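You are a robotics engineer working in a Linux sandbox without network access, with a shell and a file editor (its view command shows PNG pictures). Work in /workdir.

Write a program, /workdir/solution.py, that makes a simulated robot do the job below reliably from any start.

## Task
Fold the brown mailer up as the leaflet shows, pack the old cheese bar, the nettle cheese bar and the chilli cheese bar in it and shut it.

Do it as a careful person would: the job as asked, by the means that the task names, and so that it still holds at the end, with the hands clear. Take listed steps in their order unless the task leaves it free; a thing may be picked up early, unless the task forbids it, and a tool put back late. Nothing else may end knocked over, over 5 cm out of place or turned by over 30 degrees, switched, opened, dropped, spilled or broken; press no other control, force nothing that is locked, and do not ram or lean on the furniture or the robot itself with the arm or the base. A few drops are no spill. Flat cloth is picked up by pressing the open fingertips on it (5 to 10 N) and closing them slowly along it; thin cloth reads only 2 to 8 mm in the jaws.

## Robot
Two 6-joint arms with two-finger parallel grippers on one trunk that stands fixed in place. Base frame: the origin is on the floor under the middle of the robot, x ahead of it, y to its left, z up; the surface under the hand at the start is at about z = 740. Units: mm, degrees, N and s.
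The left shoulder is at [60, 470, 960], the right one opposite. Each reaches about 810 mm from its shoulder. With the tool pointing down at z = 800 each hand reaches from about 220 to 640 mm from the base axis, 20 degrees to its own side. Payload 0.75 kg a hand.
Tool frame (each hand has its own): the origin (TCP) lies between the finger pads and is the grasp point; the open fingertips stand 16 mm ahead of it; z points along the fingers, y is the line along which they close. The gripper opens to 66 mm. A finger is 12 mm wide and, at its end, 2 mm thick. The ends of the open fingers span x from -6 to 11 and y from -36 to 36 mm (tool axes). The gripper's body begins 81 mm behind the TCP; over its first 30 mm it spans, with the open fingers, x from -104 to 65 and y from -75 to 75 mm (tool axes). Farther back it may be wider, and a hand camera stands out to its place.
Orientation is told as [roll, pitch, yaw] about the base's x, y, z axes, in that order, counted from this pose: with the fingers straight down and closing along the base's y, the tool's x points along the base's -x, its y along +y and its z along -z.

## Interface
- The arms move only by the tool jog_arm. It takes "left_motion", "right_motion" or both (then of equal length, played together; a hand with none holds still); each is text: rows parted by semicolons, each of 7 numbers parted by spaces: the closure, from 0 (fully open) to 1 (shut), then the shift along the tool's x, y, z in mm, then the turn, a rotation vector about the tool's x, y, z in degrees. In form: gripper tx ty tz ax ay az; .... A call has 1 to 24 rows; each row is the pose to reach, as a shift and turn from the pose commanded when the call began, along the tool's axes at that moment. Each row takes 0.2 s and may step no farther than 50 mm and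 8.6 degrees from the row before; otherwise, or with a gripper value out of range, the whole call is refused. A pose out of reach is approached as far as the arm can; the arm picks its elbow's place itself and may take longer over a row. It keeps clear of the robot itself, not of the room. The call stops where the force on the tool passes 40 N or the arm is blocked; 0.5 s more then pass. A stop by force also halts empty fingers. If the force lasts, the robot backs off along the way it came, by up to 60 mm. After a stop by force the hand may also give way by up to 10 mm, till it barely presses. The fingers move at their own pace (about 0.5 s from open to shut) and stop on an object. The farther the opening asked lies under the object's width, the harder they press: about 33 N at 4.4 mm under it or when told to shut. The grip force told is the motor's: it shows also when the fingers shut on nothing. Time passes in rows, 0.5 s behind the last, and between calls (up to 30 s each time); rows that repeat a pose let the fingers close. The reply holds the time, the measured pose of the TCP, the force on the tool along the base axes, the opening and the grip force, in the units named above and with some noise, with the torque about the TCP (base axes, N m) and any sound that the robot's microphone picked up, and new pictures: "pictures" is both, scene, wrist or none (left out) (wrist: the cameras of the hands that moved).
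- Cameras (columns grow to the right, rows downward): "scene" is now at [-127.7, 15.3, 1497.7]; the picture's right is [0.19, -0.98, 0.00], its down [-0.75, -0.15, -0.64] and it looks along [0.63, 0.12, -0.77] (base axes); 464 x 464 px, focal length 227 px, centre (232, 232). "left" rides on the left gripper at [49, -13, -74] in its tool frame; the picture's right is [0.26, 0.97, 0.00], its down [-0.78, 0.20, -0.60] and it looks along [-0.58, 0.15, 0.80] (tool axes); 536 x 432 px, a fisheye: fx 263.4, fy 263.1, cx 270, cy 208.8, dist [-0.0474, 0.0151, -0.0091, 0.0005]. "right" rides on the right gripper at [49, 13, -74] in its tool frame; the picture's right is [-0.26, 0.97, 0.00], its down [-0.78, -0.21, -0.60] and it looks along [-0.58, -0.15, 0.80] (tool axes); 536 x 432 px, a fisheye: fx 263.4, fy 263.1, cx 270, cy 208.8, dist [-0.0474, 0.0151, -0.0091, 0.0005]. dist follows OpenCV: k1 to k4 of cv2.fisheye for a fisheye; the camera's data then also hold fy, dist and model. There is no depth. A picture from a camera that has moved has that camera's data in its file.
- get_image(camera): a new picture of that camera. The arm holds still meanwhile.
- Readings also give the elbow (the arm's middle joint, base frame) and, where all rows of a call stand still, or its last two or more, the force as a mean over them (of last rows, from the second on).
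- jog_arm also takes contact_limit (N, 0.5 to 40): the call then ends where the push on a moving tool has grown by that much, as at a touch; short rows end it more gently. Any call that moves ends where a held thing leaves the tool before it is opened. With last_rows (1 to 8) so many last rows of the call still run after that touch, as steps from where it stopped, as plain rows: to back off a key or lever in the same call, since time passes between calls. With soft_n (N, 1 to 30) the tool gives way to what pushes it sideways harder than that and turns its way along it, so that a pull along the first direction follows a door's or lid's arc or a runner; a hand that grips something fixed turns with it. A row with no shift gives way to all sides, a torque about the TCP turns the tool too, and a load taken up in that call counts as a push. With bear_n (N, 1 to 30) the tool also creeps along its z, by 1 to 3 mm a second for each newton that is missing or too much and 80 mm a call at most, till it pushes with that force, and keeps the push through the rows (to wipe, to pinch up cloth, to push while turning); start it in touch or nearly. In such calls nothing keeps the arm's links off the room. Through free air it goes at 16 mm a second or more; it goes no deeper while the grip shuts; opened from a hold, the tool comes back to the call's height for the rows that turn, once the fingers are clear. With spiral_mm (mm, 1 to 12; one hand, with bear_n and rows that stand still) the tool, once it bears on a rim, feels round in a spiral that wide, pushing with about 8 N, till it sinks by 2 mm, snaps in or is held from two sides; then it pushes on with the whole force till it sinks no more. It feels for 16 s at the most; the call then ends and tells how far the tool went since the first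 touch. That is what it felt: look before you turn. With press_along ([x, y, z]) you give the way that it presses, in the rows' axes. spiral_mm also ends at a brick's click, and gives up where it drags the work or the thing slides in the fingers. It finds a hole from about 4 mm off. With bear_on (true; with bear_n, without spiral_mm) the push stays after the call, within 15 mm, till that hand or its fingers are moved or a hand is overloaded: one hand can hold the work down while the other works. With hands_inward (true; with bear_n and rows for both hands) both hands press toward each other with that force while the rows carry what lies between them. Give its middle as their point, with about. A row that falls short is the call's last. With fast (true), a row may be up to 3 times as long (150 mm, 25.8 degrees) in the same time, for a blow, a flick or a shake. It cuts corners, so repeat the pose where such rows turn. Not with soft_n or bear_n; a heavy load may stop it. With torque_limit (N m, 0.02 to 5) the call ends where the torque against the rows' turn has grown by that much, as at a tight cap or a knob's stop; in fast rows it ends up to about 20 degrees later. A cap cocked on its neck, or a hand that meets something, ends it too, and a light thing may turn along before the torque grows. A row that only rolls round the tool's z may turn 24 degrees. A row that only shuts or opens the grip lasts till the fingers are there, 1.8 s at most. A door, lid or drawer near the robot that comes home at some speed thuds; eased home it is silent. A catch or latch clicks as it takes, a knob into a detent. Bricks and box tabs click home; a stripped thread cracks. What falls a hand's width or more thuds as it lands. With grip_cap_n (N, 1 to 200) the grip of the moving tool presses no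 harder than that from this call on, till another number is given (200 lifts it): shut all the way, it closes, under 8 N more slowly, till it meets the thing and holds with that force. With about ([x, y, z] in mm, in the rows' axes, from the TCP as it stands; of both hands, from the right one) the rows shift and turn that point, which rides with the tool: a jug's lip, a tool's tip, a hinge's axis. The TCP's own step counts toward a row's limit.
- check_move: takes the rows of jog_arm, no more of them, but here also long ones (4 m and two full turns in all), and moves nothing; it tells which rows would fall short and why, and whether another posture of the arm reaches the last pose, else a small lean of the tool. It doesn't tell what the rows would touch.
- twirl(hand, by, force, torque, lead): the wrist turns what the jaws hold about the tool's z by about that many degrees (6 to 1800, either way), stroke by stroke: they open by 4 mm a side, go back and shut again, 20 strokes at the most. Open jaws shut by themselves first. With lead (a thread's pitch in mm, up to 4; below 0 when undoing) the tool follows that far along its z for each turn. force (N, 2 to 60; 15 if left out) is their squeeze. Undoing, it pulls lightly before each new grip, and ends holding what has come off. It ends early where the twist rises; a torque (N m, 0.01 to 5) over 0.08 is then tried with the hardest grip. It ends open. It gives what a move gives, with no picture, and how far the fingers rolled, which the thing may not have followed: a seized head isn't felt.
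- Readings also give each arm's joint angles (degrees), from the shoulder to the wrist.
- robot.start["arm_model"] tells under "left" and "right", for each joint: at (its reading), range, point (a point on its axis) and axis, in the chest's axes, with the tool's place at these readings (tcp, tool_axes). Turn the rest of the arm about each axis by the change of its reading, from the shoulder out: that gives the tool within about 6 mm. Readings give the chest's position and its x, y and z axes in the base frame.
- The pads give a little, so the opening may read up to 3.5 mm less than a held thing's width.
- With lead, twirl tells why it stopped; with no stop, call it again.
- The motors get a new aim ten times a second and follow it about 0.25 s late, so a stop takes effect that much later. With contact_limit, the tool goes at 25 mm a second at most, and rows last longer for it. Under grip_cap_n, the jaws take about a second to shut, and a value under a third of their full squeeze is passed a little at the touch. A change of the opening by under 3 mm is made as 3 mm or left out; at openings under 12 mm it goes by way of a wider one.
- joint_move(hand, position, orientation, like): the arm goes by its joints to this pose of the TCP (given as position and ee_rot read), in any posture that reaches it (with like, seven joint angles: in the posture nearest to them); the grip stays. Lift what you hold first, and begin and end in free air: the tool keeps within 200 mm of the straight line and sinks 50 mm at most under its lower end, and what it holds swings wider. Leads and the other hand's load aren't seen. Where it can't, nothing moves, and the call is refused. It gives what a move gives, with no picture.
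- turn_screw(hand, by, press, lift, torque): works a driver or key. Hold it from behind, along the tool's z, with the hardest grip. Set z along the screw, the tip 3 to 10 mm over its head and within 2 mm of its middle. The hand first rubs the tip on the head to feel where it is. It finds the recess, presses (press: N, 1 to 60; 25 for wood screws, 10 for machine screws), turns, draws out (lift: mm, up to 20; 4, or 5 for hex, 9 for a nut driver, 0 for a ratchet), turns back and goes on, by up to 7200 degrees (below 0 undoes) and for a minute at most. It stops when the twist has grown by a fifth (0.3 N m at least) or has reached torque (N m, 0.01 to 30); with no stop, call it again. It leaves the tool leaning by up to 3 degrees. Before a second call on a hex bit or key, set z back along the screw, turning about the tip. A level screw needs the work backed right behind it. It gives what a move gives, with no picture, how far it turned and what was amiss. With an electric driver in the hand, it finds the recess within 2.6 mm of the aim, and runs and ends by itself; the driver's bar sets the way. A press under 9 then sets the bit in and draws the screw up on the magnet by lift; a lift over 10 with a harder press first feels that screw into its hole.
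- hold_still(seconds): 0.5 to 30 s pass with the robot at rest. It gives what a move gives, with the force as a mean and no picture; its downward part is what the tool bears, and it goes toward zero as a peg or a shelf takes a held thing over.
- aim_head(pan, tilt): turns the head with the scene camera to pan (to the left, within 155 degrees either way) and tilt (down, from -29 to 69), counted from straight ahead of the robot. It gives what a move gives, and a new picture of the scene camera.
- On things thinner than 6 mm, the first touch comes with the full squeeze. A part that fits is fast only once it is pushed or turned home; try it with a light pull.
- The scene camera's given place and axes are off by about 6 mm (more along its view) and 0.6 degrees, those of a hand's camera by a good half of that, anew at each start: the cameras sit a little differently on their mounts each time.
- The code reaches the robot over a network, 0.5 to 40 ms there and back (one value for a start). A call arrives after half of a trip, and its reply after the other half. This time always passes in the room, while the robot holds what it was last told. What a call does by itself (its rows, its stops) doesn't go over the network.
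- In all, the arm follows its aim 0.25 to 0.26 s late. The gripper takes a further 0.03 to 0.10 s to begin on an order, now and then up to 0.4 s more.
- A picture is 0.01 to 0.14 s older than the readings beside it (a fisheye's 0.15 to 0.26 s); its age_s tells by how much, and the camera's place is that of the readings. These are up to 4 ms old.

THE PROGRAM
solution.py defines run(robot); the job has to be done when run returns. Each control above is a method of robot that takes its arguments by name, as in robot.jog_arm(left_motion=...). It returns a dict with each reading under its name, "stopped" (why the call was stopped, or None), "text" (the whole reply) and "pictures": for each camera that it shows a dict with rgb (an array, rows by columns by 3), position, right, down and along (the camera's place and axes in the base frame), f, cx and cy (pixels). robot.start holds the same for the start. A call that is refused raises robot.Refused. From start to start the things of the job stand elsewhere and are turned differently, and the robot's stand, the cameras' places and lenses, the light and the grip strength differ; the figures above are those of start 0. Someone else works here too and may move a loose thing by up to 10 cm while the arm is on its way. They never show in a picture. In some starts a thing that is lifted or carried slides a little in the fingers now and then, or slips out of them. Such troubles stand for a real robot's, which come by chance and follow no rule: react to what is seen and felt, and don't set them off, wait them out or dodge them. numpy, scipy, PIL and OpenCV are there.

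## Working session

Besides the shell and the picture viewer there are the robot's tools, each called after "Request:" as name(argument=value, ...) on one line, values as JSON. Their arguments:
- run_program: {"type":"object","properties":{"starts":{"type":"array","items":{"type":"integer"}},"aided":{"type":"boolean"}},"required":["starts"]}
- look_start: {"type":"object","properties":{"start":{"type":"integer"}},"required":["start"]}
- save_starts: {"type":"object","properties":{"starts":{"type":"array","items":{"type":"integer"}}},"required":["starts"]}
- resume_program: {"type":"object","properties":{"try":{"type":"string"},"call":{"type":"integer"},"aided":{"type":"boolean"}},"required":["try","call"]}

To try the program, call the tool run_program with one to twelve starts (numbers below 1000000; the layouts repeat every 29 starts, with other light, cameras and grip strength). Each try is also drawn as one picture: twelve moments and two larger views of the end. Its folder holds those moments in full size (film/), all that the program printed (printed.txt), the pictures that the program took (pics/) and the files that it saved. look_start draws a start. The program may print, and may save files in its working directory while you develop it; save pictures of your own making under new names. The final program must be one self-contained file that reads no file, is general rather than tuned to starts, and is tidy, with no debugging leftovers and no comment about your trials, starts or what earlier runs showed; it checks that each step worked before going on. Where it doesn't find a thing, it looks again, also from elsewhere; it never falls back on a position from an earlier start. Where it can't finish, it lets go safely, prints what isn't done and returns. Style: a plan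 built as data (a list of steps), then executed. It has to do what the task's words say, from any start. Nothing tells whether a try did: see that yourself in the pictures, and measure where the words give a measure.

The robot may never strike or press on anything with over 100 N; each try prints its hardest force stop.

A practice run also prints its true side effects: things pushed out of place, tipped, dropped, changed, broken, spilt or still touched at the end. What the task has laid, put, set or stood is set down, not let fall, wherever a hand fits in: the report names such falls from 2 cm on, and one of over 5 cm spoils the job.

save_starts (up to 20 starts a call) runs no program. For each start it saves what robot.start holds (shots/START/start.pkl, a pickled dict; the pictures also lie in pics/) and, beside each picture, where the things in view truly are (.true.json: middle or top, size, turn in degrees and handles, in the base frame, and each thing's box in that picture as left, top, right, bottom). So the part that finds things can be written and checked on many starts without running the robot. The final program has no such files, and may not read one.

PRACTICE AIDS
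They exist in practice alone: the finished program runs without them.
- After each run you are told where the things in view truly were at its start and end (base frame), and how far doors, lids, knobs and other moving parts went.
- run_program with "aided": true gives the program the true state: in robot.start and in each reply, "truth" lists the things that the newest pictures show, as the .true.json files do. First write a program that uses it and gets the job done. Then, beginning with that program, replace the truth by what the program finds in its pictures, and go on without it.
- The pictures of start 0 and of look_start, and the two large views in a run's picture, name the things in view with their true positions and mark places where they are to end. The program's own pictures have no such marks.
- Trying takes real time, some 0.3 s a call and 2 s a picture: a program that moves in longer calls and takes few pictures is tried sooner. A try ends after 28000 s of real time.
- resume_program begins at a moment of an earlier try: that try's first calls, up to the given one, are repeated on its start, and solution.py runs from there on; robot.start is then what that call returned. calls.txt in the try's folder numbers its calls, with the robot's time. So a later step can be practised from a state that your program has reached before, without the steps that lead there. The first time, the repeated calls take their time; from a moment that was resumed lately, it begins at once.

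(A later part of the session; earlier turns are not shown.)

```bash
cd /workdir; ls; wc -l src/*.py | grep -v x_res; cat b.sh
```

```text
arm0.py
b.sh
build.sh
caldata.py
clr.py
dry.py
dry2.py
dry3.py
e1.py
kin.py
mont.py
pics
res.py
runs
shots
showlog.py
solution.py
src
start0
sub.py
t1.py
t_cal.py
t_cal2.py
t_cal3.py
t_fing.py
t_k.py
t_k2.py
t_k3.py
t_lay.py
t_outline.py
t_tips.py
t_track.py
tmp
vfit.py
vis.py
vt.py
   143 src/a_geom.py
   385 src/b_motion.py
   118 src/c_model.py
   355 src/d_vision.py
   190 src/d_world.py
    97 src/dev.py
   329 src/e_fold.py
   200 src/f_pack.py
   151 src/g_close.py
   168 src/h_plan.py
    11 src/x1.py
    10 src/x2.py
    13 src/x3.py
  2186 total
#!/bin/bash
# b.sh exp.py -> solution.py
cd /workdir/src; cat a_geom.py b_motion.py c_model.py $(ls d_*.py e_*.py f_*.py g_*.py h_*.py 2>/dev/null) dev.py "$@" > ../solution.py
```

```bash
cd /workdir; cat src/e_fold.py
```

```text
# ---------------------------------------------------------------- folding

BENCH = vec(383, 10, 0)     # where the box is made up
TOUCH_HEIGHT = CARD - 0.7   # of a fingertip that presses on the flat card


def ready(rig, hand, turn, then=(), x=-30):
    """Turn a hand the way it is needed, out on its own side where there is room for that."""
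    rig.jump(hand, Way(at=(x, 270 if hand is rig.near else -270, 120), turn=turn, finger=0), then)


def hold_floor(rig, near=(), x=-8, y=-42, turn=leaning(-110, 19, 180), gap=0, force=24):
    """Press the floor panel on the table with the far hand, while the near one goes through some way points."""
    spot = vec(x, y, CARD)
    ready(rig, rig.far, rot(0, 0, -25) @ turn)
    rig.move(near, [Way(at=spot + (-12, -30, 90), turn=turn, gap=gap, speed=150), Way(at=spot + (0, 0, 9), speed=120), Way(at=spot, speed=25)])
    rig.press(rig.far, force)
    say(rig, 'hold', rig.far)
    if rig.tip(rig.far)[2] > CARD + 9:
        raise Trouble('the holding fingers did not get down on the floor panel')


def let_floor_go():
    return [Way(push=(0, 0, 0)), Way(by=(0, -4, 15)), Way(by=(-12, -26, 75), speed=150),
            Way(at=(-30, -270, 120), turn=leaning(-110, 16, 155), speed=150)]


def pinch_up(rig, flap, crease, toward, yaw, length, angle, grip=13, back=0):
    """Bend a flat flap up a little: one finger presses by its crease, the other takes its edge along."""
    def edge_height():
        return on(flap, rig.angles, *vec(*crease) + length * vec(cos(toward), sin(toward)), 0)[2]

    if edge_height() > 10:
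        return
    spot = vec(*crease, CARD) - 3.5 * vec(cos(toward), sin(toward), 0)
    finger = -1 if cos(yaw + 90 - toward) > 0 else 1
    level, tipped = (leaning(toward, lean) @ DOWN @ leaning(180, back, yaw) for lean in (2, -angle))
    ready(rig, rig.near, level, [Way(at=spot, turn=tipped, finger=finger)])
    rig.move([Way(at=spot + (0, 0, 75), finger=finger, gap=OPEN, speed=150)])
    for _ in range(3):
        rig.move([Way(at=spot + (0, 0, 25), turn=level, speed=120), Way(at=spot + (0, 0, 6)), Way(at=spot, speed=20)])
        rig.press(rig.near, 11 + grip)
        rig.move([Way(gap=length + 1, grip=length - 9), Way()], grip_cap_n=grip)
        say(rig, 'pinch')
        rig.move([Way(turn=tipped, time=angle / 9)])
        held = rig.opening(rig.near) > length - 7
        if held:
            rig.wait(4)
        say(rig, 'lifted')
        rig.move([Way(), Way(push=(0, 0, -6), time=0.4)], grip_cap_n=2)
        rig.move([Way(gap=OPEN, time=0.4), Way(push=(0, 0, 0), time=0.4), Way(by=(0, 0, 25))], grip_cap_n=200)
        if held:
            break
    rig.expect({flap: angle / 2})
    rig.move([Way(by=(0, 40, 70), speed=150)])
    look(rig)
    if edge_height() < 5:
        raise Trouble('a flap would not come up')


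def ear_grip(wall, ear, slant):
    """Tool axes with the pads flat on the left back ear and the fingers slanting toward its lower edge."""
    turn = folded({'back': wall, ('back ear', 1): ear})['back ear', 1][0]
    return turn @ aimed(vec(-sin(slant), -cos(slant), 0), vec(-cos(slant), sin(slant), 0))


def on_ear(wall, ear, z=CARD / 2):
    return on(('back ear', 1), {'back': wall, ('back ear', 1): ear}, 87, 126, z)


def slide_route(start, goal):
    """The places that the blank passes through; it is drawn away from the leaflet before it is turned."""
    corner = vec(min(start[0], goal[0]), *start[1:])
    steps = 2 + int(abs(goal[2] - start[2]) / 12)
    return [start] + [corner] * bool(start[0] - corner[0] > 15) + list(np.linspace(corner, goal, steps)[1:])


def slide(rig, goal):
    """Drag the flat blank over the table with a fingertip on each back ear; the touch tells the fingertips' true height."""
    route, ways = slide_route(rig.scene.place, goal), {}
    rig.use((0, 0, 0), 1)
    for side, hand in rig.hands.items():
        spots = [placed(vec(85, side * 120, CARD), place) - rig.origin for place in route]
        ways[side] = [Way(at=spots[0] + (0, 0, 8), gap=0, time=0.8), Way(at=spots[0], time=0.4), Way(push=(0, 0, -13), time=0.4)]
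        for here, there, shift in zip(route, route[1:], np.diff(spots, axis=0)):
            ways[side] += [Way(push=8 * shift / max(np.linalg.norm(shift), 10) + (0, 0, -13), time=0.4),
                           Way(by=shift, speed=500, time=0.6 + np.abs((there - here) * (1, 1, 2)).max() / 40)]
        ways[side] += [Way(time=0.4), Way(push=(0, 0, 0), time=0.6), Way(by=(0, side * 30, 70), gap=OPEN, time=0.6)]
        rig.jump(hand, Way(at=spots[0] + (0, side * 20, 70), turn=leaning(side * 115, 25, side * 30), finger=0), ways[side])
    rig.move(ways[1][:3] + [Way()], ways[-1][:3] + [Way()])
    for hand in rig.hands.values():
        hand.drop = np.clip(hand.drop + rig.tip(hand)[2] - TOUCH_HEIGHT, -2, 6)
    print('   drop', [round(hand.drop, 1) for hand in rig.hands.values()])
    rig.move(ways[1][3:], ways[-1][3:])
    rig.scene.place = goal
    say(rig, 'slid')


def raise_back(rig):
    """Grip the back ear and swing the back wall up with it; once the lid is off the table, move the blank farther out."""
    def roll(wall, ear, press, **more):
        return Way(at=on_ear(wall, ear), turn=ear_grip(wall, ear, slant), finger=0, push=(0, 0, -press), **more)

    if rig.angles['back'] < 25 and not within_reach(rig):
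        lay_out(rig)
        laid_out(rig)
    slant, goal, holding = 40, BENCH * (1, rig.side, 1), leaning(-90, 30, 90)
    x = np.clip(279 - rig.scene.place[0], -20, -4)      # keeps the holding hand off the robot's base
    clamp = [Way(gap=CARD, grip=0, time=1.2), Way()]
    over = [roll(100, -5, 0), roll(120, -7, 2), roll(135, -13, 5), roll(149, -22, 10)]
    if rig.angles['back'] < 25:
        pinch_up(rig, ('back ear', 1), (87, EAR_Y), 90, 0, 55, 34, grip=8)
        up = [roll(25, 36, 0), roll(50, 12, 2), roll(72, -12, 3), roll(76, -5, 2)]
        grip = [Way(at=(96, 168, 12)), Way(at=(96, 162, 3), speed=40), Way(at=(94, 114, 3), speed=50),
                Way(at=on_ear(0, 48, -0.5), turn=ear_grip(0, 48, slant))]
        start = Way(at=(96, 175, 60), turn=ear_grip(0, 40, 0), finger=1)
    else:
        up = [roll(76, -5, 2)]
        grip = [Way(gap=46, time=0.6), Way(), roll(rig.angles['back'], rig.angles['back ear', 1], 0)]
        start = Way(at=grip[-1].at - 60 * grip[-1].turn[:, 2], turn=grip[-1].turn, finger=0)
    rig.jump(rig.near, start, grip + up + [roll(149, -22, 0, place=goal)])
    hold_floor(rig, grip[:2], x, 0, holding, 36, 18)
    rig.expect({'back': 84, ('back ear', 1): 5})
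    rig.move(grip[2:] + clamp)
    say(rig, 'clamped')
    if not 0.5 < rig.opening(rig.near) < 8:
        raise Trouble('the fingers missed the ear')
    rig.move(up)
    say(rig, 'up')
    shift = rig.axes.T @ vec(*goal[:2] - rig.origin[:2], 0)
    rig.move([Way(time=0.6), roll(76, -5, 2, place=goal, time=2.4), Way(time=0.6)],
             [Way(push=9 * shift / max(np.linalg.norm(shift), 15) + (0, 0, -11), time=0.6),
              Way(at=(x, 0, CARD), turn=holding, place=goal, time=2.4), Way(push=(0, 0, -10), time=0.6)])
    rig.scene.place = goal
    rig.use(goal, rig.side)
    say(rig, 'moved')
    rig.move(far=let_floor_go())
    rig.move(over)
    rig.wait(9)
    say(rig, 'dwell')
    rig.move([roll(130, -10, 0), roll(110, 0, 0), roll(93, 5, 0)])
    rig.move([Way(gap=30, time=1.0), Way(by=-60 * ear_grip(90, 0, slant)[:, 2]), Way(by=(0, 40, 50))])
    say(rig, 'off')


def raise_front(rig):
    """Hook a finger under the front wall and sweep it up, well past upright since it springs back."""
    def hook(wall, force=0, off=0):
        turn = rot(-min(25, wall / 3), 0, 0) @ leaning(180, 12, 87)
        edge = on('front', {'front': wall}, -119, 35, -off) + np.interp(wall, (45, 74), (16, 11)) * turn[:, 2]
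        face = on('front', {'front': wall}, -WALL_X - 49, 35, -off)
        return Way(at=edge if wall < 75 else face, turn=turn, finger=1, gap=np.interp(wall, (75, 120), (OPEN, 45)),
                   push=force * vec(sin(wall), 0, cos(wall)) + (np.interp(wall, (12, 20, 45, 70), (0, 5, 5, 0)), 0, 0), speed=40)

    pinch_up(rig, 'front', (-WALL_X, 35), 180, 90, 60, 27)
    angle = rig.angles['front']
    start = hook(angle)
    under = start.at if angle > 25 else vec(start.at[0], 35, 2.5)
    sweep = [hook(wall, wall / 24) for wall in (20, 30, 45, 60, 74, 90, 105, 120, 135, 146) if wall > angle + 3]
    rig.jump(rig.near, Way(at=under + (-12, 0, 55), turn=start.turn, finger=1), sweep)
    hold_floor(rig, [Way(at=under + (-12, 0, 25)), Way(at=under + (-9, 0, 0), speed=40)], 28, -36, leaning(-149, 22, 180))
    rig.expect({'front': 85, ('front ear', 1): -11, ('front ear', -1): -11})
    rig.move([Way(at=under, speed=25)] + sweep)
    say(rig, 'over')
    rig.wait(9)
    rig.move([hook(wall, (wall - 85) / 12) for wall in (130, 115, 100, 85)] + [hook(85, 0, 10)])
    rig.move([Way(by=(-10, 20, 60)), Way(by=(0, 120, 30), speed=150)], let_floor_go())
    say(rig, 'off')


EAR_POKES = {'back': ((98, 114), (48, 51), (91, 120), (26, 26), (43, 43)),
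             'front': ((86, 70), (33, 31), (76, 76), (28, 28), (39, 39))}


def fold_ear(rig, wall, over):
    """Push an ear round with the shut fingers."""
    def poke(angle, force=0, off=3):
        toward, lean, yaw, out, along = (np.interp(angle, (30, 150), pair) for pair in EAR_POKES[wall])
        angles = {**rig.angles, ear: angle}
        spot = on(ear, angles, (WALL_X + out) * (1 if wall == 'back' else -1), EAR_Y + along, -off)
        return Way(at=spot, turn=leaning(toward, lean, yaw), finger=0, gap=0, speed=60, push=force * folded(angles)[ear][0][:, 2])

    ear = wall + ' ear', 1
    start = poke(min(rig.angles[ear], 70), off=30)
    sweep = [poke(angle, angle / 70) for angle in np.linspace(0, over, 9) if angle > min(rig.angles[ear], 70) - 10]
    ready(rig, rig.near, start.turn, sweep, x=start.at[0])
    rig.expect({ear: 86})
    rig.move([Way(at=start.at + (0, 40, 30), gap=0, speed=150), start] + sweep)
    say(rig, 'over')
    rig.wait(8)
    rig.move([poke(angle) for angle in (130, 110, 90, 72)] + [Way(by=(0, 80, 75), speed=120)])
    say(rig, 'off')


def fold_ears(rig):
    """Fold the near ears in; the flank of the holding finger keeps the front wall from tipping inward."""
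    hold_floor(rig, x=-26)
    for wall, over in (('back', 146), ('front', 142)):
        if rig.angles[wall + ' ear', 1] < 72:
            fold_ear(rig, wall, over)
    rig.move(far=let_floor_go())


def stand_walls(rig):
    """Push the front and back walls upright from outside, since folding the ears leaves them leaning."""
    front = [Way(at=(-92, 135, 75), finger=0, gap=0, speed=150), Way(at=(-92, 78, 47), speed=120), Way(at=(-70, 78, 47), speed=50),
             Way(time=0.6), Way(at=(-82, 78, 47), speed=20), Way(at=(-90, 140, 85), speed=150)]
    back = [Way(at=(-20, 190, 100), speed=150), Way(at=(115, 170, 90), turn=leaning(85, 50, 90), speed=150),
            Way(at=(115, 114, 80), speed=120), Way(at=(57, 114, 84), speed=50), Way(time=0.6), Way(at=(85, 114, 82), speed=25),
            Way(at=(85, 190, 110), speed=150)]
    ready(rig, rig.near, leaning(85, 46, 90), front + back)
    hold_floor(rig)
    rig.expect({'front': 85, 'back': 85})
    rig.move(front)
    say(rig, 'front')
    rig.move(back)
    say(rig, 'back')
    rig.move(far=let_floor_go())


SIDE_X = -25        # where along a side wall the fingers work
ASTRIDE = leaning(90, -3) @ rot(0, -17, 0)


def side_angles(outer, top, inner):
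    return {('outer', 1): outer, ('top', 1): top, ('inner', 1): inner}


def straddle(lean, y, z, press, clear=-0.5, drag=-1.5):
    """The way point with one fingertip on the inner wall and the other one behind the outer wall."""
    skew, back = np.interp(lean, (0, 12, 22, 32, 50), (0, 15, 24, 24, 6)), np.interp(lean, (0, 12, 22, 32), (17, 21, 16, 0))
    turn = leaning(90, lean) @ rot(0, 0, -skew) @ rot(0, -back, 0)
    gap = (OUTER_Y + CARD / 2 + clear + 5 * abs(turn[1, 0]) - y) / turn[1, 1]
    return Way(at=(SIDE_X, y, z), turn=turn, finger=-1, gap=gap, push=(0, drag, -press), speed=40, time=0.6)


def curl_side(rig, then):
    """Hook the shut fingers under the flat side flap and sweep it up till its inner wall leans over the ears."""
    def hook(angles, lean, yaw, overlap, force, gap=0):
        slope = max(sum(angles), 100 - lean)
        edge = on(('inner', 1), side_angles(*angles), np.interp(yaw, (0, 90), (SIDE_X, -12)), 227.6, 0)
        return Way(at=edge - overlap * vec(0, cos(slope), sin(slope)) + (2 + yaw / 30) * vec(0, cos(lean), -sin(lean)),
                   turn=leaning(90, lean, yaw), finger=-1, gap=gap, push=(0, -force, 0), speed=50)

    pinch_up(rig, ('inner', 1), (-8, INNER_Y), 90, 180, 58.5, 30, back=5)
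    start = hook((0, 0, 13), 40, 90, 5, 0)
    curl = [Way(at=(*start.at[:2] - (0, 2), 5.3), speed=25),
            hook((5, 3, 20), 40, 90, 16, 3), hook((12, 11, 30), 40, 90, 19, 3), hook((28, 10, 27), 42, 90, 22, 2),
            hook((48, 9, 26), 46, 60, 26, 2), hook((68, 8, 24), 50, 20, 36, 2), hook((84, 7, 24), 52, 0, 48, 2, 30),
            straddle(52, 96, 73, 2, 4)]
    rig.jump(rig.near, Way(at=start.at + (0, 40, 70), turn=start.turn, finger=0), curl + then)
    hold_floor(rig, [Way(at=start.at + (0, 14, 20), gap=0), Way(at=(*start.at[:2] + (0, 10), 5.3), speed=40)])
    return curl


def lift_side(rig, then):
    """Stand up the outer wall of a side that has been rolled before and has sprung back."""
    def behind(outer, off):
        spot = on(('outer', 1), {('outer', 1): outer}, SIDE_X, OUTER_Y + np.interp(outer, (50, 86), (36, 48)), -off)
        return Way(at=spot, turn=then[0].turn, finger=1, gap=OPEN, speed=40)

    outer = min(rig.angles['outer', 1], 86)
    lift = [behind(angle, 0) for angle in np.linspace(outer, 86, 4)]
    start = behind(outer, 12)
    rig.jump(rig.near, Way(at=start.at + (0, 50, 40), turn=start.turn, finger=1), lift + then)
    hold_floor(rig, [Way(gap=OPEN, time=0.6), start])
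    return lift


def roll_side(rig):
    """Stand a side's outer wall up, and roll its inner wall over the ears and down."""
    bend = [straddle(52, 90, 69, 6, 4), straddle(52, 94, 66, 6, 4, 1),        # easing the outer wall back lets the ears follow it
            straddle(52, 91, 60, 8, 3, 0), straddle(52, 88, 52, 8, 2, 0)]
    down = [straddle(40, 78, 42, 4), straddle(25, 74, 30, 3), straddle(10, 72, 20, 2), straddle(-3, 73, 19, 1)]
    if not side_stands(rig):
        raising = (lift_side if rig.angles['inner', 1] > 40 else curl_side)(rig, bend + down)
        rig.expect(side_angles(90, 80, 100))
        rig.move(raising + bend)
        say(rig, 'bent', keep=True)
        rig.wait(3)
        rig.move(far=let_floor_go())
        rig.move(down)
    else:
        rig.jump(rig.near, Way(at=(SIDE_X - 17, 100, 90), turn=ASTRIDE, finger=0))
        rig.move([Way(gap=30, time=0.6), Way(at=(SIDE_X, 100.3, 21))])
    rig.sounds.clear()
    sink_tabs(rig)
    look(rig)
    if side_stands(rig):
        press_ridge(rig)


def sink_tabs(rig):
    """With the fingers astride a rolled wall: squeeze its tabs over their slots and let them in."""
    rig.move([Way(at=(SIDE_X, 100.3, 21), turn=ASTRIDE, finger=0, gap=9, grip=0, push=(0, 0, 0), time=1.4), Way()], grip_cap_n=200)
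    foot(rig, 'shut')
    if not 5 < rig.opening(rig.near) < 14:
        raise Trouble('the fingers do not hold a rolled wall')
    rig.move([Way(time=0.6), Way(at=(SIDE_X + 2, 100.3, 12), push=(0, 0, -3), time=1.2), Way(time=0.6)], grip_cap_n=3)
    foot(rig, 'light')
    rig.move([Way(gap=30, push=(0, 0, 0), time=0.6), Way(time=0.4), Way(by=(-17, 0, 85)), Way(by=(0, 100, 30), speed=150)], grip_cap_n=200)
    foot(rig, 'open')
    rig.expect(side_angles(90, 80, 100))


def press_ridge(rig):
    """Press a rolled wall down with the shut fingers till its tabs click home."""
    ridge = vec(-24, 97, 63)
    rig.jump(rig.near, Way(at=ridge + (0, 30, 55), turn=leaning(90, 4, 90), finger=0), [Way(at=ridge)])
    rig.move([Way(gap=0, time=0.8), Way(at=ridge + (0, 0, 12)), Way(at=ridge, speed=25)])
    rig.press(rig.near, 25)
    say(rig, 'ridge', keep=True)
    rig.move([Way(time=0.4), Way(push=(0, 0, 0), time=0.5), Way(by=(0, 0, 25)), Way(by=(0, 120, 40), speed=150)])
    foot(rig, 'pressed')
    if any('click' in sound for sound in rig.sounds):
        rig.fix({('top', 1): 87, ('inner', 1): 92, ('front ear', 1): 90, ('back ear', 1): 90})


def side_stands(rig):
    return abs(rig.angles['outer', 1] - 90) < 9


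def side_holds(rig):
    """Whether the tabs have clicked and the side wall stands by itself."""
    look(rig)
    holds = rig.flap(('inner', 1)) in rig.scene.fixed and side_stands(rig)
    if holds:
        rig.fix({('outer', 1): 89.5, 'front': 89, 'back': 89.5})
    return holds
```

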